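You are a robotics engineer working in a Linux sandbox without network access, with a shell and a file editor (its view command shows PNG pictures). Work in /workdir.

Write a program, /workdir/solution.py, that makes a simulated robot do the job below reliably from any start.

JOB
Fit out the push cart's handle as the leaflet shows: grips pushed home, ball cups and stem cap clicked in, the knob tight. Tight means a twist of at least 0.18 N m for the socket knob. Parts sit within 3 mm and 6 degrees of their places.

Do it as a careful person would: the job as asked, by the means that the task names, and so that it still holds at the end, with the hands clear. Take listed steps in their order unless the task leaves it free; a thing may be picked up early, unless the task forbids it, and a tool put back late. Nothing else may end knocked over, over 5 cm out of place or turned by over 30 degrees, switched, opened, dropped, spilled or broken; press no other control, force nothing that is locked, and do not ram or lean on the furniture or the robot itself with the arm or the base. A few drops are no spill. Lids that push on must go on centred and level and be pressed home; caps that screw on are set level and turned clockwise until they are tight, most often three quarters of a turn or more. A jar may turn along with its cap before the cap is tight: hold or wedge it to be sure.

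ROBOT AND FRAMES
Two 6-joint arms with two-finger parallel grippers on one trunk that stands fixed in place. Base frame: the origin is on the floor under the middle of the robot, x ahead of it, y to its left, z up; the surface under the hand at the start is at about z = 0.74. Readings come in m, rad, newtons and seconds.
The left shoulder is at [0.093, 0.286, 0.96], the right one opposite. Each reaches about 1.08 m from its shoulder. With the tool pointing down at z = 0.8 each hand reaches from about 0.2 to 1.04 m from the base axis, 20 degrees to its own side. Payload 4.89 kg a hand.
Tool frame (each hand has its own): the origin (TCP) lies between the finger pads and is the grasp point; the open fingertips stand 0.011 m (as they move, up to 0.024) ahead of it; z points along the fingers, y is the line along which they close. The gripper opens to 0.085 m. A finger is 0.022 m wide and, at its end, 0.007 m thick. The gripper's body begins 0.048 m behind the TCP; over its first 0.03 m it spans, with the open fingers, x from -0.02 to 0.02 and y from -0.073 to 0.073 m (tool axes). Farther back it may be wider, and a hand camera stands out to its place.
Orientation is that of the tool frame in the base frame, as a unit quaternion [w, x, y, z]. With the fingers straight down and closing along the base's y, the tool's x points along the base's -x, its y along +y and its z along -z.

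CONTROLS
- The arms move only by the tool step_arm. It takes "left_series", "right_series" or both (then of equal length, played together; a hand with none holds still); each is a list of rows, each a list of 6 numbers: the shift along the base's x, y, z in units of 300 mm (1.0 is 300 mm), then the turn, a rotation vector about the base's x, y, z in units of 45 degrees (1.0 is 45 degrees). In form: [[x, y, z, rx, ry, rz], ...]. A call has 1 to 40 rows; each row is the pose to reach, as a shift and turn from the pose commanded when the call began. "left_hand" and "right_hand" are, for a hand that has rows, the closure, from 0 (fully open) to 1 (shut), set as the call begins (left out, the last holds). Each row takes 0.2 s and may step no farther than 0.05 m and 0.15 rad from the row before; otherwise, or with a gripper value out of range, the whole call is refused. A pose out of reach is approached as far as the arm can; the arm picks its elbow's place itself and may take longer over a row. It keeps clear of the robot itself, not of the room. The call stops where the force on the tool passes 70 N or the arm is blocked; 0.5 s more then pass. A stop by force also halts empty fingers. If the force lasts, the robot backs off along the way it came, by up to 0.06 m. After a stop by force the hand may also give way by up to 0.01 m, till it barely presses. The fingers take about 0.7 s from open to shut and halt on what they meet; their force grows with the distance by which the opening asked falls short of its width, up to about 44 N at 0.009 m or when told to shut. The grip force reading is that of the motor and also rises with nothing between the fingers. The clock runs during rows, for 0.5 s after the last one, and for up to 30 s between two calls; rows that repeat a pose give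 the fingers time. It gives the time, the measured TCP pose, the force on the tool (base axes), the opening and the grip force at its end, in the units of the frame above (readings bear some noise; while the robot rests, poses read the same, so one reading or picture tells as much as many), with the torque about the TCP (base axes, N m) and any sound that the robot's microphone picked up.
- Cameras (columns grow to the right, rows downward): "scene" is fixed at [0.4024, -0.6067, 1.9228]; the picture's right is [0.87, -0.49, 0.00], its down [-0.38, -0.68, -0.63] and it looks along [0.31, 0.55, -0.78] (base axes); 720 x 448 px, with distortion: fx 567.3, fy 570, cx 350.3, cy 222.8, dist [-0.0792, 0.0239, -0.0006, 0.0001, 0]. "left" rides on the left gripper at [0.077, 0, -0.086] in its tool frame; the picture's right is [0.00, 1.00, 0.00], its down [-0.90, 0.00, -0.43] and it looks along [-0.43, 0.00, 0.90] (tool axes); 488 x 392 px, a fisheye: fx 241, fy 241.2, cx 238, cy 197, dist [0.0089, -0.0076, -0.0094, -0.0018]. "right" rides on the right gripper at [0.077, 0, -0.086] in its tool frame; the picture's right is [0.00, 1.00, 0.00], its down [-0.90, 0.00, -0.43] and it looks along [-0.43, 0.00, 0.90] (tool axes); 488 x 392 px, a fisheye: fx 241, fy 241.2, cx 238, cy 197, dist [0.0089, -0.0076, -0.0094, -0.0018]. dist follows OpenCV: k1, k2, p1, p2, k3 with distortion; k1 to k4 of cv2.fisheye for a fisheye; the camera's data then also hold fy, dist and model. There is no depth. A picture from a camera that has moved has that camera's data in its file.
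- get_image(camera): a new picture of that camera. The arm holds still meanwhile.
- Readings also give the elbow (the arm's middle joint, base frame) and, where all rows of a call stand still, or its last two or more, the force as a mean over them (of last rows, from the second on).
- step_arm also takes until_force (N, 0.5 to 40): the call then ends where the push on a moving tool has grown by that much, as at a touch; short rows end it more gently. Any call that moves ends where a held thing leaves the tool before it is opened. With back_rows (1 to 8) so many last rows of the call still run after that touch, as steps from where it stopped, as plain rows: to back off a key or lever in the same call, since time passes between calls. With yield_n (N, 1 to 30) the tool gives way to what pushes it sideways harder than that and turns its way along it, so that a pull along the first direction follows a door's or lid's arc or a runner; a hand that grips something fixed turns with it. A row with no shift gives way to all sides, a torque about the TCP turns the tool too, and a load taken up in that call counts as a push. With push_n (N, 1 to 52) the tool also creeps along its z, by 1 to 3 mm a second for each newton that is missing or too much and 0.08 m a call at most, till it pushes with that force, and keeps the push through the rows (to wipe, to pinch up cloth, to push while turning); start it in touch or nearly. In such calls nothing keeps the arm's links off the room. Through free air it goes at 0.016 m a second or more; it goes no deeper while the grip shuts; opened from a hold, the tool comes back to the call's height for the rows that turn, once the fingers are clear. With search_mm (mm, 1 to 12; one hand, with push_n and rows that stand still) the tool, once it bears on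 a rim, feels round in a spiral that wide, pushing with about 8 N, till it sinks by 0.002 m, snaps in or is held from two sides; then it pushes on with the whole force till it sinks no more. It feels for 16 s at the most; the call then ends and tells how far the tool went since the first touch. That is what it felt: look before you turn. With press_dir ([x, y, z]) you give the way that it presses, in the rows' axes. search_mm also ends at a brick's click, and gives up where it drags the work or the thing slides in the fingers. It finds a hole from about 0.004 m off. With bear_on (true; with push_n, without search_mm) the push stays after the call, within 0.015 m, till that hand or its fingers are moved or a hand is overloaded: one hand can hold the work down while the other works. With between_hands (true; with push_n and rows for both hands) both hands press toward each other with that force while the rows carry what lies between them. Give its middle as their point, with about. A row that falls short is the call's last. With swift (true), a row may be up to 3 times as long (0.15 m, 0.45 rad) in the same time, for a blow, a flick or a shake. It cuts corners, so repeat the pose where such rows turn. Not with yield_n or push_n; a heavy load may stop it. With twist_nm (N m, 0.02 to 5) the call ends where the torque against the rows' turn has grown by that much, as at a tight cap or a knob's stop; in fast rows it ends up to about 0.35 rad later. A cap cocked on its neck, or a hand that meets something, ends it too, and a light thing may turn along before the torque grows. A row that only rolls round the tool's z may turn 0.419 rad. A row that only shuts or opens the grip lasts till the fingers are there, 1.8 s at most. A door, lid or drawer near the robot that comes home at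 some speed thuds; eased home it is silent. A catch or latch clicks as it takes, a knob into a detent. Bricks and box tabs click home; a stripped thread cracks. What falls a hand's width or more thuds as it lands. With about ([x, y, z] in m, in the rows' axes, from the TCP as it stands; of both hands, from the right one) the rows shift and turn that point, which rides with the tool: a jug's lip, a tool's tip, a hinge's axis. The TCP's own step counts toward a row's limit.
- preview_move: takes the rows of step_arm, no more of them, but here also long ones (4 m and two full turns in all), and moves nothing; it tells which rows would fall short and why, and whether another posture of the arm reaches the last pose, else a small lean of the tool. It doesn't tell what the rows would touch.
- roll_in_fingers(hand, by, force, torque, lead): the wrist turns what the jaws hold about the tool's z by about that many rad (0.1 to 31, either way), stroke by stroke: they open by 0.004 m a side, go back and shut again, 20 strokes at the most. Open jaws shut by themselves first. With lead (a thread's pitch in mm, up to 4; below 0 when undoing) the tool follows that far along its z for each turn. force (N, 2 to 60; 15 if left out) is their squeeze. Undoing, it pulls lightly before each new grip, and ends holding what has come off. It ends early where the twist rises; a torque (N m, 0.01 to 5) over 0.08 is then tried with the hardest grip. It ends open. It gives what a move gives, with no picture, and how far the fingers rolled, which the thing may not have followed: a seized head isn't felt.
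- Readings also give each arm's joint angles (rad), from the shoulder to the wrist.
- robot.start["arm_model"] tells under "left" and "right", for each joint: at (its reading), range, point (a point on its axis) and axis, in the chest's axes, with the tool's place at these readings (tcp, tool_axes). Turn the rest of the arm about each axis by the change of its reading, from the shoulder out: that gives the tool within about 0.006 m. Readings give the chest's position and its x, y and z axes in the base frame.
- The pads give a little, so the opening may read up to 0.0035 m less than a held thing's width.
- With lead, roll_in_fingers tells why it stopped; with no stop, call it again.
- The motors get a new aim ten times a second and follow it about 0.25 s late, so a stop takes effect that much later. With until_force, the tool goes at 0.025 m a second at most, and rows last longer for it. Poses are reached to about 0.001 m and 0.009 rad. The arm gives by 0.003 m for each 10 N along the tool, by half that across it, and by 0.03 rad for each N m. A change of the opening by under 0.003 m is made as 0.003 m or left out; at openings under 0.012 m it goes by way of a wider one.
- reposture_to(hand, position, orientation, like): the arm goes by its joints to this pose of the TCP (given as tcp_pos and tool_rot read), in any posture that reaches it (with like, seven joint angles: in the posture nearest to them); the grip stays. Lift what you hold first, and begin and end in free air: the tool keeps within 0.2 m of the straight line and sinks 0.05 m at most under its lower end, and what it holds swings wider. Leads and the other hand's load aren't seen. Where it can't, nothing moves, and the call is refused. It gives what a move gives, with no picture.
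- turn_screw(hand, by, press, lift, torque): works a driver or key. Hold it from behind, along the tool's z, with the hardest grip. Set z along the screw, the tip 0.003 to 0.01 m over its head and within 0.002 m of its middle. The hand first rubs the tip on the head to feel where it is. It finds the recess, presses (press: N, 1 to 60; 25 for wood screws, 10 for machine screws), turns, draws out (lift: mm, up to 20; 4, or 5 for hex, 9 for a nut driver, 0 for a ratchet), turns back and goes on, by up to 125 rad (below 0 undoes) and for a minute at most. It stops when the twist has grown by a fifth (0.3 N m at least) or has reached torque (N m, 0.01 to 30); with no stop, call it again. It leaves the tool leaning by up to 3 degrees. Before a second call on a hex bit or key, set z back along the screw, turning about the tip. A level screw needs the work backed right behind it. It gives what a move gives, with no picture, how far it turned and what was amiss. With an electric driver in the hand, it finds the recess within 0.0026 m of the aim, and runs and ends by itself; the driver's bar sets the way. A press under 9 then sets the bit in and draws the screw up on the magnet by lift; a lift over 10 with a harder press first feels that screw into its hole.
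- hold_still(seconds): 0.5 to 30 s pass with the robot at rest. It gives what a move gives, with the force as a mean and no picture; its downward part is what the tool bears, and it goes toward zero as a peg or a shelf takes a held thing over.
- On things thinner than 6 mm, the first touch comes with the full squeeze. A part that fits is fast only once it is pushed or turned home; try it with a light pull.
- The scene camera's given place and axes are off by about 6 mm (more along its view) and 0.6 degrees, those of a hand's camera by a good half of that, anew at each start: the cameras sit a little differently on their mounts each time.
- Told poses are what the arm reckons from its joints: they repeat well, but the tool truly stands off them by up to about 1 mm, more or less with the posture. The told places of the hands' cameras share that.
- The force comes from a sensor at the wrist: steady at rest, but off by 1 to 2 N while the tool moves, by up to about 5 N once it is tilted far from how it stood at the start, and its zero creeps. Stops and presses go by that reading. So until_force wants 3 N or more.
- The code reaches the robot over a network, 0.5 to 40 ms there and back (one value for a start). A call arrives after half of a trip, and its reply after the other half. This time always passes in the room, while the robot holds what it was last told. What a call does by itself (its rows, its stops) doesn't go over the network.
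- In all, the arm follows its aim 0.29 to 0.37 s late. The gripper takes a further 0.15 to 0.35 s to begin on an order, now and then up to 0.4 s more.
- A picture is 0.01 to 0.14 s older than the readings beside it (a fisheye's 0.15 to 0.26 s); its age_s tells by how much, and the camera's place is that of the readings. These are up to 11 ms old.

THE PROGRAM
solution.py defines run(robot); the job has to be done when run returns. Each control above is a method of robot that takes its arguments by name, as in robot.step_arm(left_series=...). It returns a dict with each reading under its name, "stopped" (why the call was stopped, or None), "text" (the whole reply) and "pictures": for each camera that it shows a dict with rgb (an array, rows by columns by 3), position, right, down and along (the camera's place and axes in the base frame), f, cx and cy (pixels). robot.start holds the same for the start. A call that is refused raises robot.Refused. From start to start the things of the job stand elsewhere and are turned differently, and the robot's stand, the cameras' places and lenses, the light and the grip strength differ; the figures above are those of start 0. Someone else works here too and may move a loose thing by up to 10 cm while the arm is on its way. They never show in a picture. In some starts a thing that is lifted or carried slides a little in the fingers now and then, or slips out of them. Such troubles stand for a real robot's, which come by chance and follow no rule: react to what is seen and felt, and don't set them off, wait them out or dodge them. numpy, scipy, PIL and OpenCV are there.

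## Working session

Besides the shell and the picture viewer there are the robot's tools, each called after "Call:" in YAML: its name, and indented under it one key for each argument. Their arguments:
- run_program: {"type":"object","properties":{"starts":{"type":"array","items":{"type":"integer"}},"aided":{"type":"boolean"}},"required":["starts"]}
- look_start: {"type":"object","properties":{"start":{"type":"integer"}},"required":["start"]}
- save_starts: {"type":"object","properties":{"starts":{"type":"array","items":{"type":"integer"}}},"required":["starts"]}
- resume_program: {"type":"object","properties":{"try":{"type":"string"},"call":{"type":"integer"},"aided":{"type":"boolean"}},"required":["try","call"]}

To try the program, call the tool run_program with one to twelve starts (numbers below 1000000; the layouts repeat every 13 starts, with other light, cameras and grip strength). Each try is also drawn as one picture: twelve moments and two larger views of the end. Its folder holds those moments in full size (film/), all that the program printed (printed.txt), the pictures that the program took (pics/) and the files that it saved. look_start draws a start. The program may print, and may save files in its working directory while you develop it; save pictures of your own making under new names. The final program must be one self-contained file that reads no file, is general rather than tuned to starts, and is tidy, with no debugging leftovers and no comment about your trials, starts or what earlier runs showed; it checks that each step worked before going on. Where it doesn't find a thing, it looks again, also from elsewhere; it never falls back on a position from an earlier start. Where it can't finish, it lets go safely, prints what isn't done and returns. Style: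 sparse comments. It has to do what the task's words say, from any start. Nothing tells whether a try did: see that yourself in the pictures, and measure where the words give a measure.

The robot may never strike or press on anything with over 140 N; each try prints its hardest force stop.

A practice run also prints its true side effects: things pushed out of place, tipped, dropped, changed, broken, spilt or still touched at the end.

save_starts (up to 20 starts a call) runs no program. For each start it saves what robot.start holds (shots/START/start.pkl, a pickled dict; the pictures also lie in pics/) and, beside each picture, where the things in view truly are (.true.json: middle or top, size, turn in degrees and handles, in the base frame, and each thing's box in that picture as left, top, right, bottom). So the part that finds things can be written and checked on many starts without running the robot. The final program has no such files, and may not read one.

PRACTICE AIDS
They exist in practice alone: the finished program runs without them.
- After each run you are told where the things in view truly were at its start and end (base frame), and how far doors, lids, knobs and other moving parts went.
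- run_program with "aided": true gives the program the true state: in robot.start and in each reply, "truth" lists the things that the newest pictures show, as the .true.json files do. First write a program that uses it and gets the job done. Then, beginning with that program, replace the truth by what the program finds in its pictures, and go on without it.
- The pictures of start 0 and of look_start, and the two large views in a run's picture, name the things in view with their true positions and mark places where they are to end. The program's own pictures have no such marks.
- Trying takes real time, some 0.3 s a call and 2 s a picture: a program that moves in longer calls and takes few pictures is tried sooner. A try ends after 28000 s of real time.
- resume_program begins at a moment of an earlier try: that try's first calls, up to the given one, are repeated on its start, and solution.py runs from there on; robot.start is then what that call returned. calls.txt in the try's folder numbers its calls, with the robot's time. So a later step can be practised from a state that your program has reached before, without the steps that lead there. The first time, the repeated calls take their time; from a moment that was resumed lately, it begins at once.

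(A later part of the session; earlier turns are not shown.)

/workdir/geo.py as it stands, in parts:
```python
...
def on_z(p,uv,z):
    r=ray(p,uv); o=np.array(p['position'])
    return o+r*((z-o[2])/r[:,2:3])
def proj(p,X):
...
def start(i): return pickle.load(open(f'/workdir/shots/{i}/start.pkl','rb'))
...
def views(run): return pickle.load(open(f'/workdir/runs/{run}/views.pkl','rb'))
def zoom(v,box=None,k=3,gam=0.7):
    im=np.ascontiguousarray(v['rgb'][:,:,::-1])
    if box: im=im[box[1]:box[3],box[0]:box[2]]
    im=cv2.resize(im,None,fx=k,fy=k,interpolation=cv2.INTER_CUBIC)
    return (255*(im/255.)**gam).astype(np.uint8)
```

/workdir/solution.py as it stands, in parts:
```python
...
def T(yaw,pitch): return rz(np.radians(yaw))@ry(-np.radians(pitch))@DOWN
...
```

View /workdir/v/a.png

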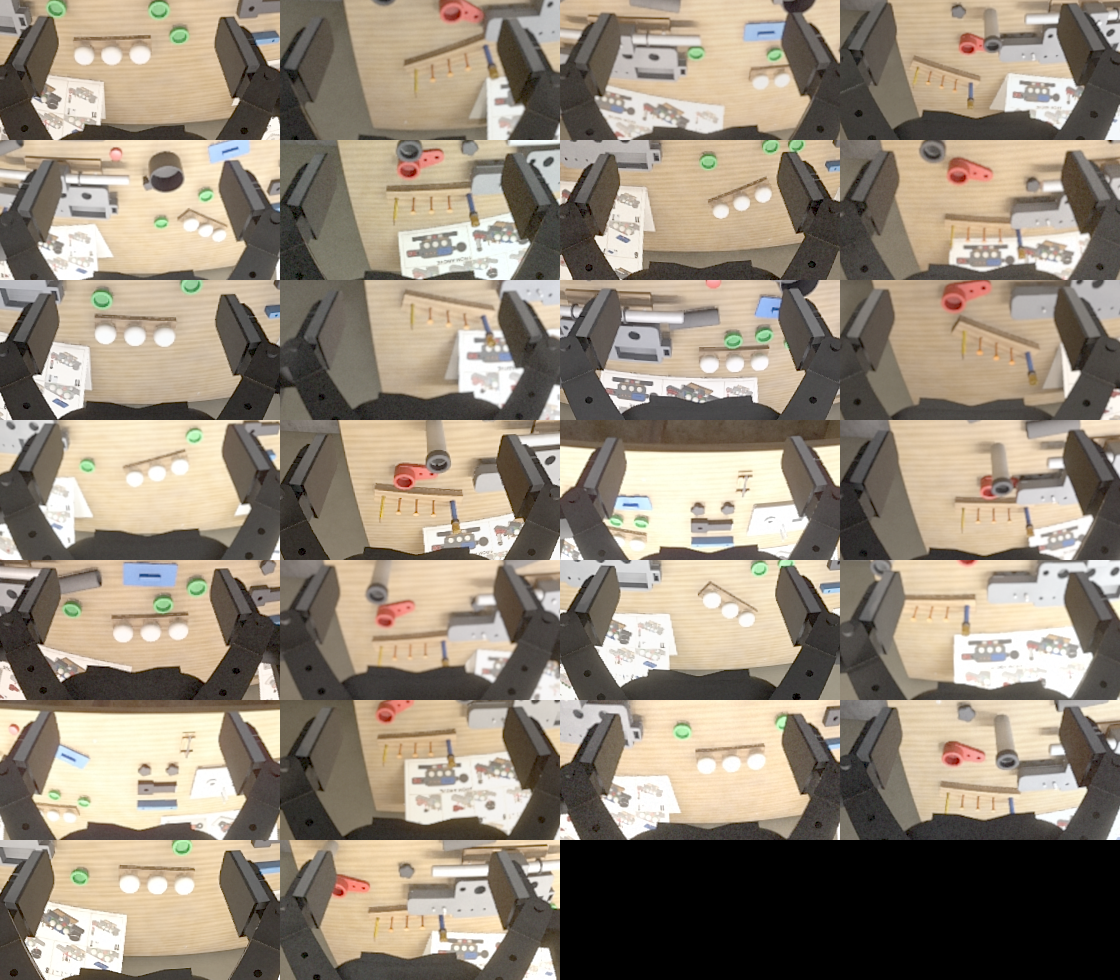

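```bash
cd /workdir; python3 -c "
from geo import *
from scipy.spatial.transform import Rotation as Rot
np.set_printoptions(precision=4,suppress=True,linewidth=150)
for p in views('003_start0')+views('002_start0')[:12]:
    R=p['R']
    print(p['cam'],p['tcp'],R.T@(p['position']-p['tcp']),R.T@p['along'],R.T@p['right'],p['age_s'])
"
```

```text
left [1.1003 0.2797 0.9494] [ 0.0771  0.0003 -0.0869] [-0.4313 -0.0025  0.9022] [-0.0009  1.      0.0023] 0.257
left [1.0846 0.1798 0.9506] [ 0.0771  0.0004 -0.087 ] [-0.4305 -0.0034  0.9025] [-0.0012  1.      0.0031] 0.243
left [1.0597 0.0803 0.9393] [ 0.0769  0.0004 -0.0869] [-0.4304 -0.0029  0.9027] [-0.0022  0.9999  0.0022] 0.252
left [1.0455 0.0599 0.86  ] [ 0.0766  0.0002 -0.0868] [-0.4311 -0.0023  0.9023] [-0.0002  0.9999  0.0024] 0.227
left [1.0291 0.0195 0.8608] [ 0.077   0.0004 -0.0867] [-0.4299 -0.0026  0.9029] [-0.0008  1.      0.0026] 0.227
left [0.8601 0.2203 0.8507] [ 0.0773  0.0007 -0.0862] [-0.4315 -0.0013  0.902 ] [-0.0017  1.      0.0007] 0.228
left [0.8599 0.1401 0.8498] [ 0.077   0.0008 -0.0864] [-0.4312 -0.0005  0.9023] [-0.0023  1.     -0.0005] 0.237
left [0.8601 0.0602 0.8501] [ 0.0773  0.0001 -0.0866] [-0.4304 -0.001   0.9026] [-0.0016  1.      0.0004] 0.246
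left [0.9405 0.2    0.8498] [ 0.0772  0.0006 -0.0867] [-0.4308 -0.0015  0.9025] [-0.0007  1.      0.0012] 0.254
left [0.9399 0.0995 0.8503] [ 0.0775 -0.0001 -0.0865] [-0.4308 -0.0003  0.9025] [-0.0001  1.      0.0003] 0.239
left [0.9399 0.02   0.8501] [ 0.0773  0.0002 -0.0868] [-0.4305 -0.0019  0.9026] [-0.0011  1.      0.0016] 0.249
left [ 0.92   -0.0395  0.8497] [ 0.0773 -0.0004 -0.0868] [-0.4299 -0.0003  0.9029] [-0.0006  1.     -0.0001] 0.235
left [0.8804 0.1502 0.8603] [ 0.0771 -0.0006 -0.0862] [-0.431   0.0006  0.9024] [-0.0001  1.     -0.0008] 0.231
left [0.8797 0.1747 0.8603] [ 0.0761 -0.0005 -0.0862] [-0.4302 -0.0002  0.9027] [-0.001   1.     -0.0003] 0.237
left [0.8775 0.1711 0.8603] [ 0.0761 -0.0006 -0.0862] [-0.4305  0.001   0.9027] [-0.0014  1.     -0.0018] 0.258
left [0.8785 0.1708 0.8602] [ 0.0763 -0.0006 -0.0862] [-0.4304 -0.0004  0.9027] [-0.0012  1.     -0.0002] 0.236
left [0.8779 0.1699 0.8602] [ 0.0762 -0.0005 -0.0864] [-0.4302 -0.0002  0.9027] [-0.0013  1.     -0.0005] 0.257
left [0.877  0.1681 0.8605] [ 0.0762 -0.0003 -0.0863] [-0.4295 -0.0002  0.9031] [-0.0017  1.     -0.0005] 0.235
left [0.7797 0.2405 0.8395] [ 0.0775  0.0002 -0.087 ] [-0.4305 -0.0033  0.9026] [-0.0016  1.      0.0027] 0.236
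left [0.8796 0.2797 0.8298] [ 0.0771 -0.0004 -0.0865] [-0.4306 -0.0025  0.9025] [-0.0018  1.      0.0018] 0.243
right [ 0.8602 -0.0605  0.8602] [ 0.0773 -0.0005 -0.0859] [-0.4297 -0.001   0.903 ] [0.0001 1.     0.0013] 0.166
right [ 0.9199 -0.0294  0.8598] [ 0.0778 -0.0005 -0.086 ] [-0.4311 -0.0014  0.9024] [-0.0007  1.      0.0012] 0.186
right [ 0.7997 -0.0005  0.8502] [ 0.0772 -0.0006 -0.0863] [-0.4298 -0.0008  0.9028] [-0.0009  1.      0.0006] 0.194
right [ 0.7805 -0.0302  0.8397] [ 0.0773 -0.0002 -0.0864] [-0.4306 -0.0022  0.9025] [-0.0016  1.      0.0017] 0.192
right [ 0.8597 -0.0997  0.8697] [ 0.0776  0.0004 -0.0865] [-0.4287 -0.0016  0.9034] [-0.0007  1.      0.0015] 0.176
left [1.0708 0.3001 1.0294] [ 0.0774  0.0005 -0.0863] [-0.4305 -0.0015  0.9027] [-0.0003  1.      0.0015] 0.254
left [1.072  0.2985 1.029 ] [ 0.0771  0.0007 -0.0866] [-0.4304 -0.0012  0.9027] [-0.0008  1.      0.001 ] 0.242
left [1.0723 0.295  1.0287] [ 0.0772  0.0004 -0.0866] [-0.4298 -0.0016  0.9029] [-0.0005  1.      0.0014] 0.253
left [1.0722 0.2857 1.0274] [ 0.0771  0.0003 -0.0868] [-0.4299 -0.0011  0.9029] [-0.0021  1.      0.0002] 0.247
left [1.0715 0.2739 1.0232] [ 0.0773  0.0005 -0.0865] [-0.43   -0.0009  0.9029] [-0.0021  1.     -0.0001] 0.249
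left [1.072  0.2654 1.0192] [ 0.0769  0.0007 -0.0866] [-0.4317 -0.0008  0.902 ] [-0.0005  1.      0.0007] 0.226
left [1.0723 0.262  1.0147] [ 0.0771  0.0005 -0.0868] [-0.4309 -0.0009  0.9024] [-0.0006  1.      0.0006] 0.248
left [1.076  0.2667 1.0056] [ 0.077   0.0007 -0.0862] [-0.4305 -0.0011  0.9025] [-0.0004  1.      0.0009] 0.226
left [1.0844 0.3005 0.8821] [ 0.0769  0.0004 -0.0869] [-0.4299 -0.0022  0.9028] [-0.0027  1.      0.0011] 0.235
left [1.0765 0.1997 0.8817] [ 0.0768  0.0005 -0.0865] [-0.4301 -0.0019  0.9027] [-0.0024  1.      0.0011] 0.25
left [1.0765 0.1997 0.8818] [ 0.0768  0.0006 -0.0866] [-0.4301 -0.002   0.9027] [-0.0025  1.      0.0012] 0.228
left [1.0744 0.1894 0.8815] [ 0.0774  0.0005 -0.0865] [-0.4321 -0.0018  0.9018] [-0.0023  1.      0.0009] 0.25
```

```bash
cd /workdir; cat > fit0.py <<'E'
from geo import *
from scipy.spatial.transform import Rotation as Rot
from scipy.optimize import least_squares
from scipy.ndimage import map_coordinates, gaussian_filter1d
np.set_printoptions(precision=4,suppress=True,linewidth=170)
a=np.radians(25.5)
MR=np.array([[0,1,0],[-np.cos(a),0,-np.sin(a)],[-np.sin(a),0,np.cos(a)]]); MP=np.array([0.0769,0,-0.0862])
def corrected(v,c,mode='cam'):
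    w=dict(v)
    if mode=='cam': A=np.array([v['right'],v['down'],v['along']]); o=np.array(v['position'])
    else: A=MR@v['R'].T; o=v['tcp']+v['R']@MP
    w['position']=o+np.asarray(c[:3])@A
    A=Rot.from_rotvec(c[3:6]).as_matrix().T@A
    w['right'],w['down'],w['along']=A
    if len(c)>6:
        w['f']=v['f']*(1+c[6]); w['fy']=v['fy']*(1+c[6]); w['cx']=v['cx']+c[7]*240; w['cy']=v['cy']+c[8]*240
    return w
def circ(c,r,n=24):
    t=np.arange(n)*2*np.pi/n; O=np.c_[np.cos(t),np.sin(t),0*t]
    return np.asarray(c)+r*O, np.c_[-O[:,1],O[:,0],0*t], O
def line(p,q,O,n=12):
    p,q=np.array(p,float),np.array(q,float); t=np.linspace(.1,.9,n)[:,None]; T=(q-p)/np.linalg.norm(q-p)
    return p+t*(q-p),np.tile(T,(n,1)),np.tile(O,(n,1)).astype(float)
def rect(a0,a1,b0,b1,z=0,n=10):
    L=[line([a0,b0,z],[a0,b1,z],[-1,0,0],n),line([a1,b0,z],[a1,b1,z],[1,0,0],n),line([a0,b0,z],[a1,b0,z],[0,-1,0],n),line([a0,b1,z],[a1,b1,z],[0,1,0],n)]
    return [np.vstack(x) for x in zip(*L)]
def measure(v,P,T,O,w,pol=0):
    g=v['rgb'].astype(np.float32).mean(2)
    p=proj(v,P); t=proj(v,P+1e-4*T)-p; o=proj(v,P+1e-4*O)-p
    n=np.c_[-t[:,1],t[:,0]]; n/=np.linalg.norm(n,axis=1,keepdims=True); n*=np.sign((n*o).sum(1))[:,None]
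    s=np.arange(-w-2,w+2.01,0.25); tt=np.c_[-n[:,1],n[:,0]]
    prof=0
    for k in (-.7,0,.7):
        q=p[:,None]+s[None,:,None]*n[:,None]+k*tt[:,None]
        prof=prof+map_coordinates(g,[q[...,1],q[...,0]],order=1,mode='nearest')/3
    d=gaussian_filter1d(prof,2.5,axis=1,order=1)*4
    d=d*pol if pol else np.abs(d)
    i=np.argmax(d[:,8:-8],1)+8; r=np.arange(len(p))
    y0,y1,y2=d[r,i-1],d[r,i],d[r,i+1]
    ok=(y1>=y0)&(y1>=y2)&(p[:,0]>6)&(p[:,0]<482)&(p[:,1]>6)&(p[:,1]<386)&(np.hypot(p[:,0]-238,p[:,1]-197)<245)
    ok&=~((p[:,1]>238)&((np.abs(p[:,0]-238)>72)|(p[:,1]>345)))
    off=s[i]+0.25*np.clip((y0-y2)/(2*(y0-2*y1+y2)-1e-9),-1,1)
    return p+off[:,None]*n,n,np.where(ok,y1,0)
if __name__=='__main__':
    import sys
    mode=sys.argv[1]
    V=views('003_start0'); V=[V[i] for i in (5,6,7,8,9,10,11,12,13,19,20,21,22,24)]
    names='pitch rc ba bb rb ta t1 t2 t3 rt pa pb rp a0 a1 b0 b1 sa0 sa1 sb0 sb1'.split()
    m0=np.array([62,12.3,-4,-99,6,61.5,-12,-41,-70,3,62,-99,4,37,79,10,102,35.5,59,118,130])/1e3
    def model(m):
        d=dict(zip(names,m)); L=[circ([0,k*d['pitch'],0],d['rc'],32) for k in (-1,0,1)]
        L+=[circ([d['ba'],d['bb'],0],d['rb'])]+[circ([d['ta'],d[k],0],d['rt'],12) for k in ('t1','t2','t3')]+[circ([d['pa'],d['pb'],0],d['rp'],12)]
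        L+=[rect(d['a0'],d['a1'],d['b0'],d['b1'],n=14),rect(d['sa0'],d['sa1'],d['sb0'],d['sb1'],n=5)]
        return [np.vstack(x) for x in zip(*L)]
    NC=int(sys.argv[2])
    x=np.r_[0.8116,0.0875,0.786,0,np.zeros(2*NC),m0]
    def world(x):
        R=Rot.from_rotvec([0,0,x[3]]).as_matrix(); P,T,O=model(x[4+2*NC:]); return P@R.T+x[:3],T@R.T,O@R.T
    def cam(v,x): return corrected(v,x[4:4+NC] if v['cam']=='left' else x[4+NC:4+2*NC],mode)
    for w in (7,6,5,4,3,2,2,1.5):
        P,T,O=world(x); M=[measure(cam(v,x),P,T,O,w,1) for v in V]
        def res(x,split=False):
            P=world(x)[0]
            r=[(((proj(cam(v,x),P)-q)*n).sum(1))[s>4] for v,(q,n,s) in zip(V,M)]
            if split: return r
            return np.r_[np.concatenate(r),x[4:4+2*NC]/0.01,(x[4+2*NC:]-m0)/(0.0001 if w>4 else 0.01)]
        x=least_squares(res,x,loss='cauchy',f_scale=max(0.3,w/4),x_scale=1e-3).x
    print(x[:4]); print(x[4:4+2*NC].reshape(2,-1)*1e3); print({k:round(float(a)*1e3,2) for k,a in zip(names,x[4+2*NC:])})
    print([(len(r),round(float(np.median(np.abs(r))),2)) for r in res(x,True)])
    pickle.dump(x,open(f'cal_{mode}.pkl','wb'))
    P=world(x)[0]
    for v,(q,n,s) in zip(V,M):
        c=cam(v,x); f=lambda d:np.r_[(((proj(c,P+d)-q)*n).sum(1))[s>4],d*100]
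        print(least_squares(f,np.zeros(3),loss='cauchy',f_scale=.3,x_scale=1e-3).x*1e3)
E
python3 fit0.py cam 6; python3 fit0.py tool 6; python3 fit0.py cam 9
```

```text
[ 0.8084  0.09    0.7892 -0.0027]
[[ 1.7825 -2.4712 -0.6771  2.8642 -3.8172 -0.0293]
 [ 2.9306 -3.0469  5.2021 -1.1905  0.7334 -0.8254]]
{'pitch': 60.17, 'rc': 12.38, 'ba': -3.89, 'bb': -96.24, 'rb': 6.4, 'ta': 59.97, 't1': -11.97, 't2': -40.01, 't3': -68.06, 'rt': 2.8, 'pa': 59.98, 'pb': -96.09, 'rp': 3.96, 'a0': 35.37, 'a1': 77.98, 'b0': 9.71, 'b1': 100.4, 'sa0': 35.26, 'sa1': 56.51, 'sb0': 115.47, 'sb1': 126.89}
[(210, 0.16), (239, 0.35), (217, 0.32), (131, 0.29), (159, 0.39), (65, 0.23), (40, 0.18), (208, 0.25), (145, 0.24), (121, 0.54), (148, 0.26), (225, 0.32), (165, 0.31), (178, 0.4)]
[-0.0736 -0.0182 -0.0632]
[ 0.2047  0.1074 -0.1407]
[ 0.0274 -0.2223 -0.0506]
[-0.0219  0.5565  0.4078]
[-0.2968 -0.4983 -0.3377]
[ 0.1461  0.0617 -0.2294]
[ 0.0638  0.0603 -0.0193]
[0.0091 0.3707 0.2195]
[ 0.1844 -0.0433  0.2544]
[-0.2246 -3.355  -0.1027]
[ 0.1046  0.2943 -0.4148]
[-0.0226  0.1364 -0.297 ]
[ 0.249  -0.0242  0.0866]
[-0.0358 -0.2131 -0.3081]
[ 0.8091  0.0898  0.7907 -0.0016]
[[ 1.9256 -1.2    -1.4995  4.6578 -4.6815  0.4132]
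 [ 2.1533 -1.7659  4.5905  0.7594  0.5936 -3.6304]]
{'pitch': 60.0, 'rc': 12.36, 'ba': -3.86, 'bb': -96.0, 'rb': 6.39, 'ta': 59.8, 't1': -11.93, 't2': -39.86, 't3': -67.83, 'rt': 2.79, 'pa': 59.78, 'pb': -95.75, 'rp': 3.97, 'a0': 35.31, 'a1': 77.79, 'b0': 9.75, 'b1': 99.85, 'sa0': 35.06, 'sa1': 56.45, 'sb0': 115.16, 'sb1': 126.33}
[(210, 0.17), (238, 0.23), (212, 0.31), (124, 0.33), (159, 0.15), (66, 0.13), (40, 0.26), (208, 0.3), (145, 0.28), (124, 0.44), (148, 0.23), (225, 0.24), (163, 0.33), (177, 0.42)]
[-0.0219  0.1079  0.0458]
[-0.0013 -0.1782 -0.088 ]
[ 0.1084 -0.1826 -0.1856]
[0.0773 0.7534 0.3582]
[-0.0669 -0.0716  0.0373]
[ 0.085  -0.0248 -0.2717]
[ 0.0514  0.1232 -0.0018]
[-0.0908  0.3494  0.1205]
[ 0.2822 -0.0092  0.5169]
[ 0.1923 -2.4168 -0.4327]
[ 0.0823  0.2196 -0.1941]
[-0.0105  0.0764 -0.1417]
[-0.1336 -0.0986  0.0281]
[ 0.1461  0.4073 -0.2594]
[ 0.8084  0.0899  0.7894 -0.0023]
[[  1.3095  -2.0516  -0.0653   3.3078 -15.1482  -0.8435  -4.2491 -13.2087   1.323 ]
 [  2.8125  -3.1053   5.3005  -0.6666  -7.4144  -1.4427  -1.4872  -7.97    -1.6917]]
{'pitch': 60.17, 'rc': 12.4, 'ba': -3.89, 'bb': -96.24, 'rb': 6.39, 'ta': 60.02, 't1': -12.03, 't2': -40.09, 't3': -68.19, 'rt': 2.81, 'pa': 60.03, 'pb': -96.24, 'rp': 3.97, 'a0': 35.36, 'a1': 77.99, 'b0': 9.65, 'b1': 100.66, 'sa0': 35.29, 'sa1': 56.62, 'sb0': 115.56, 'sb1': 126.95}
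[(210, 0.16), (240, 0.34), (214, 0.37), (127, 0.23), (159, 0.41), (64, 0.19), (41, 0.18), (207, 0.2), (144, 0.24), (123, 0.52), (148, 0.26), (225, 0.29), (164, 0.33), (178, 0.38)]
[-0.0197 -0.0788 -0.0747]
[ 0.2287  0.0881 -0.1475]
[ 0.0153 -0.2536 -0.0713]
[0.058  0.2229 0.0484]
[-0.3425 -0.2739 -0.1347]
[ 0.14    0.0206 -0.1926]
[-0.1378 -0.0088  0.3506]
[-0.003   0.1788  0.0923]
[ 0.2689 -0.0833  0.3438]
[-0.217  -3.5421 -0.1904]
[ 0.1029  0.2165 -0.3387]
[-0.0381  0.2043 -0.2982]
[ 0.2114 -0.0665  0.0629]
[-0.0212 -0.1897 -0.1578]
```

```bash
cd /workdir; python3 -c "
from fit0 import *
s=start(0); x=pickle.load(open('cal_cam.pkl','rb'))
L=corrected(s['pictures']['left'],x[4:10]); R=corrected(s['pictures']['right'],x[10:16])
print(on_z(L,np.array([[469,700],[777,706],[838,783],[373,410],[769,600]])/3-.33,0.762))
print(on_z(R,np.array([[1092,403],[816,713]])/3-.33,0.760))
"
cat > base.py <<'E'
import numpy as np, cv2, pickle
from scipy.spatial.transform import Rotation as Rot
np.set_printoptions(precision=4,suppress=True,linewidth=170)
DOWN=np.array([[-1.,0,0],[0,1,0],[0,0,-1]])
def rz(a): return Rot.from_rotvec([0,0,a]).as_matrix()
def ry(a): return Rot.from_rotvec([0,a,0]).as_matrix()
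def rx(a): return Rot.from_rotvec([a,0,0]).as_matrix()
def T(yaw,pitch=0): return rz(np.radians(yaw))@ry(-np.radians(pitch))@DOWN
KNOWN=('tcp_pos','tool_rot','ft_force','wrist_torque','gripper_width','finger_force','joint angles','elbow','chest','time_s','joints allow')
class Bot:
    def __init__(s,robot):
        s.r=robot; s.last=robot.start; s.pics=[]; s.n=0
    def pos(s,h): return np.array(s.last[h+'_tcp_pos'],float)
    def rot(s,h):
        w,x,y,z=s.last[h+'_tool_rot']; return Rot.from_quat([x,y,z,w]).as_matrix()
    def force(s,h): return np.array(s.last[h+'_ft_force'],float)
    def show(s,h,tag=''): print(s.n,tag,'t',s.last['time_s'],s.pos(h),'F',s.force(h),'M',s.last[h+'_wrist_torque'],'w',s.last[h+'_gripper_width'],s.last[h+'_finger_force'])
    def call(s,name,**k):
        r=getattr(s.r,name)(**k); s.n+=1
        if 'left_tcp_pos' in r: s.last=r
        if name!='get_image':
            for l in r['text'].split('\n'):
                if not any(x in l.split(':')[0] for x in KNOWN): print('   |',l[:300])
        return r
    def rows(s,h,rows,grip=None,**k):
        a={h+'_series':[[float(v) for v in np.r_[np.array(r[:3])/0.3,np.array(r[3:])/(np.pi/4)]] for r in rows]}
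        if grip is not None: a[h+'_hand']=float(np.clip(1-grip/0.085,0,1))
        return s.call('step_arm',**a,**k)
    def by(s,h,d=(0,0,0),w=(0,0,0),grip=None,step=0.04,hold=0,**k):
        n=int(max(1,np.ceil(np.linalg.norm(d)/step),np.ceil(np.linalg.norm(w)/0.14)))
        n=min(n,40-hold)
        rows=[np.r_[d,w]*(i+1)/n for i in range(n)]
        return s.rows(h,rows+[rows[-1]]*hold,grip,**k)
    def go(s,h,p=None,R=None,**k):
        p0,R0=s.pos(h),s.rot(h)
        d=np.zeros(3) if p is None else np.asarray(p,float)-p0
        w=np.zeros(3) if R is None else Rot.from_matrix(R@R0.T).as_rotvec()
        return s.by(h,d,w,**k)
    def look(s,cam,tag=''):
        r=s.call('get_image',camera=cam)
        p=r['pictures'][cam]; p=dict(p); p['tag']=tag; p['cam']=cam
        if cam!='scene': p['tcp']=s.pos(cam); p['R']=s.rot(cam); p['w']=s.last[cam+'_gripper_width']
        o='left' if cam=='right' else 'right'
        p['otcp']=s.pos(o); p['oR']=s.rot(o)
        p['truth']=r.get('truth')
        s.pics.append(p); return p
    def save(s): pickle.dump(s.pics,open('views.pkl','wb'))
E
```

```text
[[0.8391 0.2702 0.762 ]
 [0.8402 0.4631 0.762 ]
 [0.9025 0.5058 0.762 ]
 [0.6538 0.2402 0.762 ]
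 [0.7688 0.4562 0.762 ]]
[[ 0.6388 -0.0467  0.76  ]
 [ 0.8226 -0.1849  0.76  ]]
```

```bash
cd /workdir; cat base.py > solution.py; cat >> solution.py <<'E'
def run(robot):
    b=Bot(robot)
    P=np.array([0.66,0.10,0.96])
    b.go('right',[0.635,0.03,0.985],T(65,68),grip=0.085,hold=2)
    h='left'
    b.go(h,[0.72,0.56,0.80],T(0),grip=0.0,hold=4); b.show(h,'closed'); b.look(h,'closed')
    b.go(h,[0.72,0.56,0.75],until_force=4); b.show(h,'touch')
    b.call('hold_still',seconds=0.5); b.show(h,'rest')
    b.by(h,[0,0,0.05],hold=2); b.show(h,'up')
    for i in range(4):
        b.by(h,[0.0003,0,0],hold=1); b.show(h,'small')
    for name,p,yaw,w in (('cap',[0.658,0.238,0.766],0,0.045),('cup',[0.908,0.513,0.772],0,0.06),('lid',[0.772,0.462,0.778],-93,0.03),('holder',[0.67,0.393,0.785],12,0.085),('grip',[0.665,0.103,0.767],-57,0.06)):
        p=np.array(p)
        b.go(h,[p[0],p[1],0.85],T(yaw),grip=0.085,hold=2); b.look(h,name+' above')
        b.go(h,p,T(yaw),grip=w,hold=1,step=0.025); b.show(h,name+' down')
        b.by(h,grip=0,hold=4); b.show(h,name+' shut'); b.look(h,name+' shut')
        b.by(h,[0,0,0.1]); b.show(h,'lift')
        b.go(h,P+[0.04,0.08,0.02],T(-90 if name!='holder' else 0),hold=2); b.look('right',name+' side'); b.look(h,name+' held')
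        b.go(h,P+[0.04,0.07,0.02],T(-90,40),hold=2); b.look('right',name+' under')
        b.go(h,p+[0,0,0.1],T(yaw)); b.go(h,p+[0,0,0.0005],T(yaw),step=0.025)
        b.by(h,grip=w,hold=3); b.by(h,[0,0,0.1])
    b.save()
E
```

```text
(no output)
```

Call:
run_program:
  starts: [0]
  aided: true

```text
start 0: the program ran to its end; ended at 120 s after 85 calls; force stops 0; side effects: none; picture: runs/004_start0/film.png
truly, at the start (base frame, m): foam grip middle [0.72, 0.267, 0.756], turned -89.0 degrees; foam grip middle [0.665, 0.103, 0.756], turned -57.0 degrees; golf ball middle [0.942, 0.435, 0.77], turned -86.0 degrees; golf ball middle [0.946, 0.377, 0.77], turned -86.0 degrees; golf ball middle [0.95, 0.319, 0.77], turned -86.0 degrees; golf tee middle [0.938, -0.14, 0.772], turned -65.0 degrees; golf tee middle [0.954, -0.172, 0.772], turned -65.0 degrees; golf tee middle [0.969, -0.205, 0.772], turned -65.0 degrees; score pencil middle [0.982, -0.237, 0.789], turned -65.0 degrees; club brush middle [0.919, -0.102, 0.793], turned -65.0 degrees; console lid middle [0.772, 0.462, 0.752], turned -93.0 degrees; drink holder middle [0.67, 0.393, 0.768], turned -78.0 degrees; umbrella socket middle [0.838, -0.156, 0.758], turned -116.0 degrees; umbrella tube middle [0.746, -0.277, 0.795], turned -98.0 degrees; stem cap middle [0.658, 0.238, 0.747], turned -56.0 degrees; ball cup middle [0.908, 0.513, 0.751], turned -106.0 degrees
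truly, at the end (base frame, m): foam grip middle [0.72, 0.267, 0.756], turned -89.0 degrees; foam grip middle [0.665, 0.103, 0.756], turned -57.0 degrees; golf ball middle [0.942, 0.435, 0.77], turned -86.0 degrees; golf ball middle [0.946, 0.377, 0.77], turned -86.0 degrees; golf ball middle [0.95, 0.319, 0.77], turned -86.0 degrees; golf tee middle [0.938, -0.14, 0.772], turned -65.0 degrees; golf tee middle [0.954, -0.172, 0.772], turned -65.0 degrees; golf tee middle [0.969, -0.205, 0.772], turned -65.0 degrees; score pencil middle [0.982, -0.237, 0.789], turned -65.0 degrees; club brush middle [0.919, -0.102, 0.793], turned -65.0 degrees; console lid middle [0.772, 0.462, 0.752], turned -93.0 degrees; drink holder middle [0.663, 0.428, 0.768], turned -78.0 degrees; umbrella socket middle [0.838, -0.156, 0.758], turned -116.0 degrees; umbrella tube middle [0.746, -0.277, 0.795], turned -98.0 degrees; stem cap middle [0.658, 0.239, 0.747], turned -55.0 degrees; ball cup middle [0.908, 0.512, 0.751], turned -105.0 degrees
3.8
   | left_mean force: [-0.1, -0.19, 0.21]
   | right_mean force: [-0.67, -1.1, 1.54]
   | left_mean force: [-2.35, -0.21, 1.47]
   | right_mean force: [-0.66, -1.07, 1.73]
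   | left_mean force: [0.04, 0.56, 0.63]
   | right_mean force: [-0.42, -1.45, 1.67]
   | left_mean force: [-0.32, 0.3, 0.38]
   | right_mean force: [-0.37, -1.53, 1.51]
43 lid down t 63.3 [0.7722 0.4622 0.7783] F [-0.1  0.9  0.7] M [-0.15, -0.03, 0.01] w 0.03 0.0
   | left_mean force: [0.02, 0.84, 0.77]
   | right_mean force: [-0.38, -1.55, 1.6]
44 lid shut t 65.5 [0.7722 0.4622 0.7783] F [0.  0.9 0.7] M [-0.13, -0.03, 0.0] w 0.01 44.4
46 lift t 66.8 [0.7717 0.4621 0.8776] F [ 0.2  0.  -0.3] M [0.02, 0.03, -0.01] w 0.01 44.4
   | left_mean force: [0.01, -0.05, 0.49]
   | right_mean force: [-0.56, -1.1, 1.3]
   | left_mean force: [-2.28, -0.61, 0.89]
   | right_mean force: [-0.35, -0.98, 1.23]
   | left_mean force: [0.08, 0.09, 0.47]
   | right_mean force: [-0.51, -1.37, 1.51]
   | left_mean force: [0.26, 0.11, 0.77]
   | right_mean force: [-0.47, -1.41, 1.68]
58 holder down t 83.8 [0.6706 0.3927 0.8058] F [-10.7  -1.7  49.6] M [0.01, 0.23, 0.03] w 0.086 1.7
   | left_mean force: [-5.67, -1.93, 33.43]
   | right_mean force: [-0.28, -1.11, 1.7]
   | stopped in row 5 (left hand): the held thing left the tool; the commanded pose is now the measured one
59 holder shut t 85.8 [0.6701 0.3929 0.7847] F [-0.1 -0.3  2. ] M [0.08, 0.01, 0.02] w 0.0192 43.7
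61 lift t 87.1 [0.6693 0.3927 0.885 ] F [ 0.2 -0.4  0.2] M [0.0, 0.01, -0.02] w 0.0192 43.2
   | left_mean force: [0.1, 0.09, 0.09]
   | right_mean force: [-0.85, -1.21, 1.65]
   | left_mean force: [-2.39, -0.27, 0.58]
   | right_mean force: [-0.74, -1.36, 1.56]
   | left_mean force: [0.04, 0.03, 0.41]
   | right_mean force: [-0.55, -1.62, 1.27]
   | left_mean force: [0.22, 0.06, 0.54]
   | right_mean force: [-0.42, -1.65, 1.39]
73 grip down t 106.2 [0.6648 0.1034 0.7669] F [0.5 0.1 1.1] M [-0.05, 0.07, -0.01] w 0.06 0.1
   | left_mean force: [0.84, -0.02, 2.02]
   | right_mean force: [-0.41, -1.55, 1.31]
74 grip shut t 108.4 [0.6649 0.1035 0.7673] F [ 1.1 -0.1  2.4] M [-0.03, 0.0, 0.02] w 0.0228 43.8
76 lift t 109.7 [0.6647 0.1032 0.8669] F [0.4 0.3 0. ] M [-0.04, 0.04, -0.01] w 0.0228 44.0
   | left_mean force: [0.63, 0.26, 0.16]
   | right_mean force: [-0.03, -1.46, 1.46]
   | left_mean force: [-2.15, -0.82, 0.9]
   | right_mean force: [-0.06, -1.53, 1.4]
   | left_mean force: [0.22, 0.13, 0.89]
   | right_mean force: [-0.4, -1.66, 1.49]
```

```bash
cd /workdir; grep -v "mean force" runs/004_start0/printed.txt | head -24; sed -i "s/'time_s','joints allow')/'time_s','joints allow','mean force')/" base.py; python3 -c "
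from geo import *
V=views('004_start0')
ims=[]
for v in V:
    if v['cam']=='right':
        c=proj(v,v['otcp']+v['oR']@[0,0,0.015]).astype(int); print(v['tag'],c)
        c=np.clip(c,[70,60],[418,332])
        ims.append(zoom(v,(c[0]-70,c[1]-60,c[0]+70,c[1]+60),3,0.55)[::-1,::-1])
cv2.imwrite('v/a.png',np.vstack([np.hstack([ims[i] for i in r]) for r in ((0,2,4,8),(1,3,5,9))]))
ims=[zoom(v,(90,90,390,340),1.6,0.6) for v in V if v['cam']=='left' and ('held' in v['tag'] or 'above' in v['tag'])]
cv2.imwrite('v/b.png',np.vstack([np.hstack([ims[i] for i in r]) for r in ((0,2,4,8),(1,3,5,9))]))
"
```

```text
2 closed t 6.3 [0.7202 0.5604 0.8003] F [ 0.  -0.5  0.5] M [0.08, -0.02, -0.01] w 0.0 31.9
   | stopped in row 2 (left hand): the force on the tool changed by as much as was asked; the commanded pose now lies on the row's line, as far along as the tool got
4 touch t 8.7 [0.7198 0.5592 0.7639] F [-0.1 -0.3  1.5] M [-0.01, 0.0, -0.02] w 0.0 32.1
5 rest t 9.8 [0.7198 0.5592 0.7639] F [0.  0.  0.7] M [0.0, 0.02, -0.01] w 0.0 32.7
6 up t 11.2 [0.7196 0.5593 0.8136] F [0.2 0.  0.8] M [0.0, 0.01, -0.02] w 0.0 32.2
7 small t 12.3 [0.7196 0.5593 0.8136] F [-0.1  0.1  0.7] M [0.0, -0.02, -0.02] w 0.0 32.1
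8 small t 13.3 [0.7201 0.5602 0.8135] F [ 0.1 -0.5  0.8] M [0.07, 0.01, -0.03] w 0.0 31.7
9 small t 14.3 [0.7209 0.5597 0.8135] F [ 0.2 -0.4  0.4] M [0.03, 0.04, -0.01] w 0.0 31.7
10 small t 15.4 [0.7209 0.5597 0.8136] F [ 0.1 -0.3  0.4] M [0.02, 0.02, 0.0] w 0.0 32.3
13 cap down t 19.9 [0.658  0.2385 0.7658] F [-0.2  0.   1.2] M [0.0, -0.05, 0.0] w 0.0452 0.0
14 cap shut t 22.1 [0.658  0.2385 0.7659] F [-0.3 -0.1  1.2] M [0.03, -0.06, -0.01] w 0.028 44.1
16 lift t 23.4 [0.6576 0.2384 0.8658] F [0.3 0.1 0.3] M [-0.01, 0.03, -0.01] w 0.028 43.1
28 cup down t 41.5 [0.9086 0.5135 0.7715] F [0.4 0.4 0.7] M [-0.08, 0.04, -0.02] w 0.0596 0.1
29 cup shut t 43.5 [0.9081 0.5137 0.772 ] F [0.1 0.5 1.3] M [-0.08, 0.0, 0.0] w 0.0388 44.0
31 lift t 44.8 [0.908  0.513  0.8721] F [ 0.4  0.  -0.2] M [0.01, 0.05, -0.03] w 0.0388 43.8
43 lid down t 63.3 [0.7722 0.4622 0.7783] F [-0.1  0.9  0.7] M [-0.15, -0.03, 0.01] w 0.03 0.0
44 lid shut t 65.5 [0.7722 0.4622 0.7783] F [0.  0.9 0.7] M [-0.13, -0.03, 0.0] w 0.01 44.4
46 lift t 66.8 [0.7717 0.4621 0.8776] F [ 0.2  0.  -0.3] M [0.02, 0.03, -0.01] w 0.01 44.4
58 holder down t 83.8 [0.6706 0.3927 0.8058] F [-10.7  -1.7  49.6] M [0.01, 0.23, 0.03] w 0.086 1.7
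   | stopped in row 5 (left hand): the held thing left the tool; the commanded pose is now the measured one
59 holder shut t 85.8 [0.6701 0.3929 0.7847] F [-0.1 -0.3  2. ] M [0.08, 0.01, 0.02] w 0.0192 43.7
61 lift t 87.1 [0.6693 0.3927 0.885 ] F [ 0.2 -0.4  0.2] M [0.0, 0.01, -0.02] w 0.0192 43.2
73 grip down t 106.2 [0.6648 0.1034 0.7669] F [0.5 0.1 1.1] M [-0.05, 0.07, -0.01] w 0.06 0.1
74 grip shut t 108.4 [0.6649 0.1035 0.7673] F [ 1.1 -0.1  2.4] M [-0.03, 0.0, 0.02] w 0.0228 43.8
cap side [241 199]
cap under [234 203]
cup side [242 198]
cup under [234 203]
lid side [241 199]
lid under [233 203]
holder side [241 199]
holder under [234 203]
grip side [241 199]
grip under [234 203]
```

View /workdir/v/a.png

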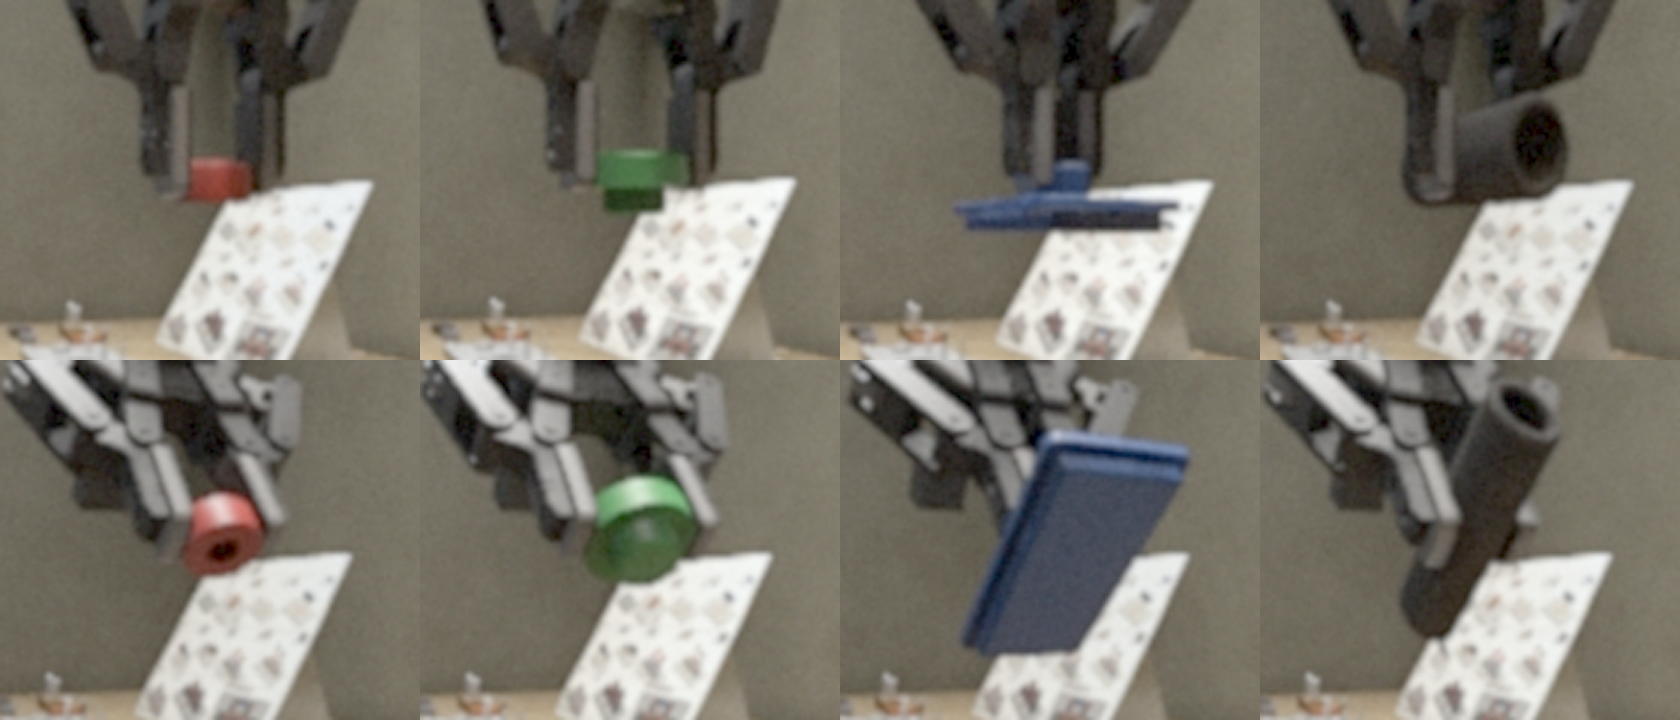

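View /workdir/v/b.png

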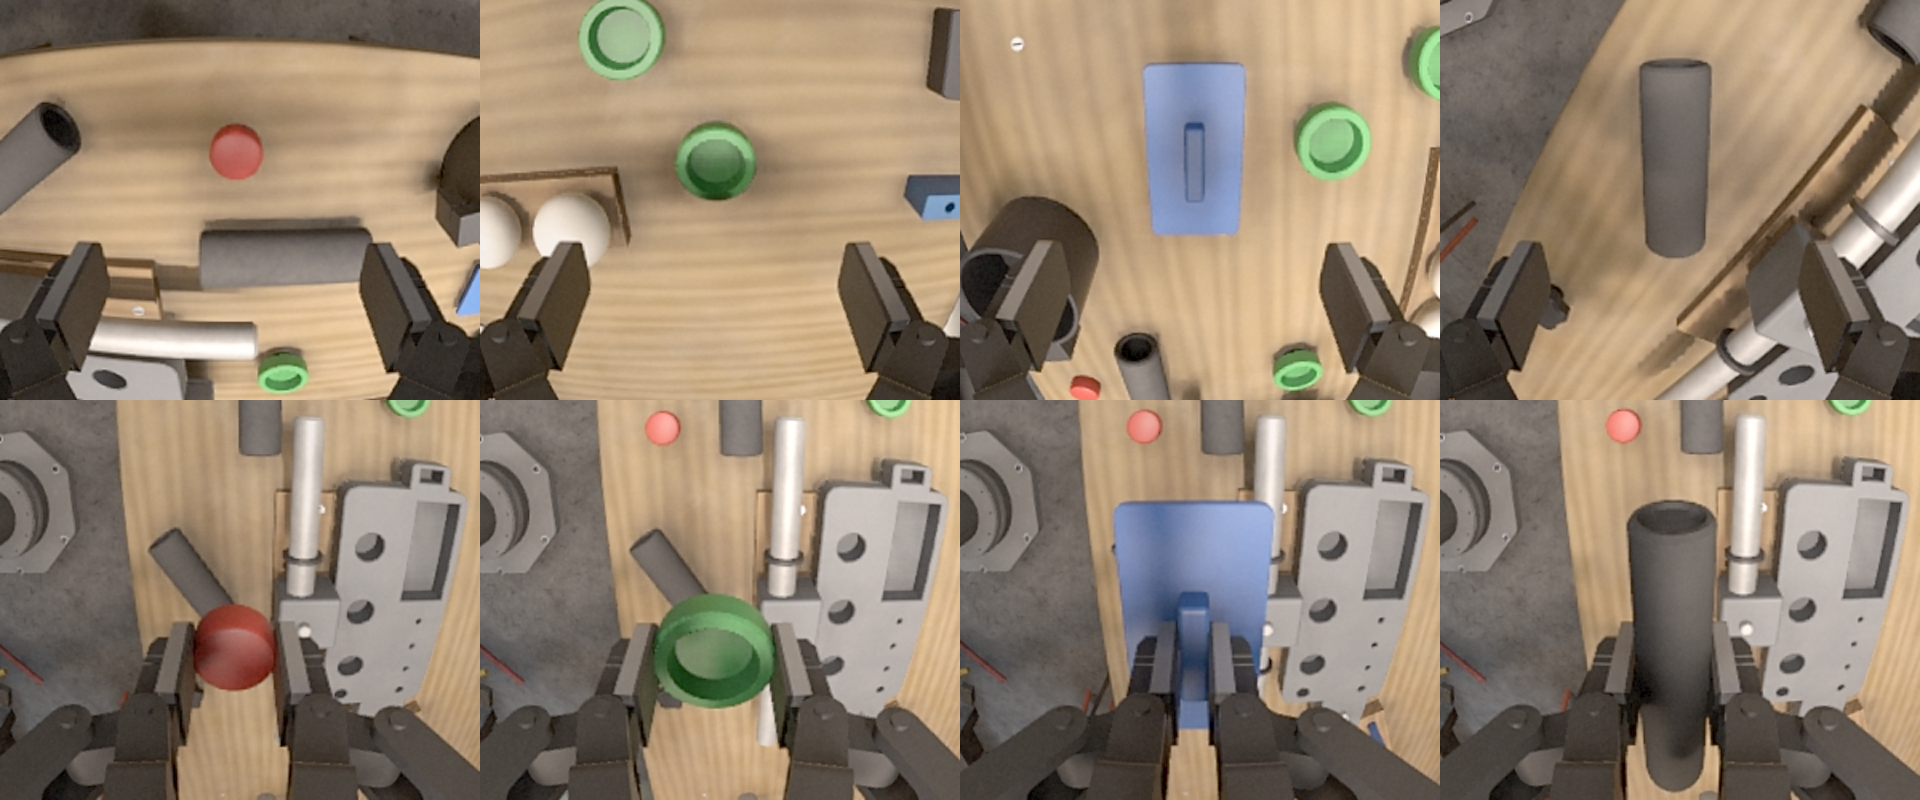

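```bash
cd /workdir; cat base.py > solution.py; cat >> solution.py <<'E'
def run(robot):
    b=Bot(robot)
    tr={}
    for t in robot.start['truth']: tr.setdefault(t['name'],[]).append(t)
    C=lambda n,i=0: np.array(tr[n][i]['centre'])
    h='left'; c=C('drink holder'); yaw=tr['drink holder'][0]['yaw']
    b.go(h,[c[0],c[1],0.87],T(0),hold=2); b.look(h,'holder')
    b.go(h,[c[0]+0.04,c[1],0.87],T(yaw),hold=2); b.look(h,'holder')
    b.go(h,[c[0]-0.05,c[1]-0.02,0.83],T(10,45),hold=2); b.look(h,'holder side')
    b.go(h,[c[0]-0.06,c[1]-0.03,0.80],T(15,55),hold=2); b.look(h,'holder side')
    b.go(h,[0.6,0.3,0.98],T(-30,50))
    b.go(h,[0.655,-0.03,0.985],T(-70,68),hold=2)
    h='right'
    b.go(h,[0.86,-0.19,0.90],T(10,0),hold=2); b.look(h,'rack')
    b.go(h,[0.91,-0.19,0.85],T(5,30),hold=2); b.look(h,'rack')
    b.go(h,[0.90,-0.20,0.81],T(3,35),hold=2); b.look(h,'rack')
    b.go(h,[0.85,-0.19,0.90],T(10,20))
    b.go(h,[0.83,-0.13,0.86],T(-20,0),hold=2); b.look(h,'socket knob')
    b.go(h,[0.83,-0.13,0.92],T(0,0))
    b.go(h,[0.77,-0.228,0.90],T(0,0),hold=2); b.look(h,'tube')
    P=np.array([0.68,-0.095,0.98])
    for name,p,yaw,pit,w in (('tee',C('golf tee',1)*[1,1,0]+[-0.005,0,0.806],3,25,0.025),('pencil',C('score pencil')*[1,1,0]+[-0.005,0,0.825],3,25,0.025),('brush',C('club brush')*[1,1,0]+[-0.005,0,0.815],3,25,0.032),
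            ('tube',C('umbrella tube')*[1,1,0]+[0,0,0.835],0,0,0.06)):
        b.go(h,[p[0],p[1],p[2]+0.06],T(yaw,pit),grip=w,hold=2); b.look(h,name+' above')
        b.go(h,p,T(yaw,pit),hold=1,step=0.025); b.show(h,name+' down')
        b.by(h,grip=0,hold=4); b.show(h,name+' shut'); b.look(h,name+' shut')
        b.by(h,[0,0,0.14]); b.show(h,'lift')
        b.go(h,P+[0,0,0.01 if name=='tee' else 0.04],T(20,pit),hold=2); b.look('left',name+' side'); b.look(h,name+' held')
        b.go(h,p+[0,0,0.14],T(yaw,pit)); b.go(h,p+[0,0,0.0005],T(yaw,pit),step=0.025,until_force=6); b.show(h,'back')
        b.by(h,grip=w,hold=3); b.by(h,[0,0,0.1])
    b.save()
E
```

```text
(no output)
```

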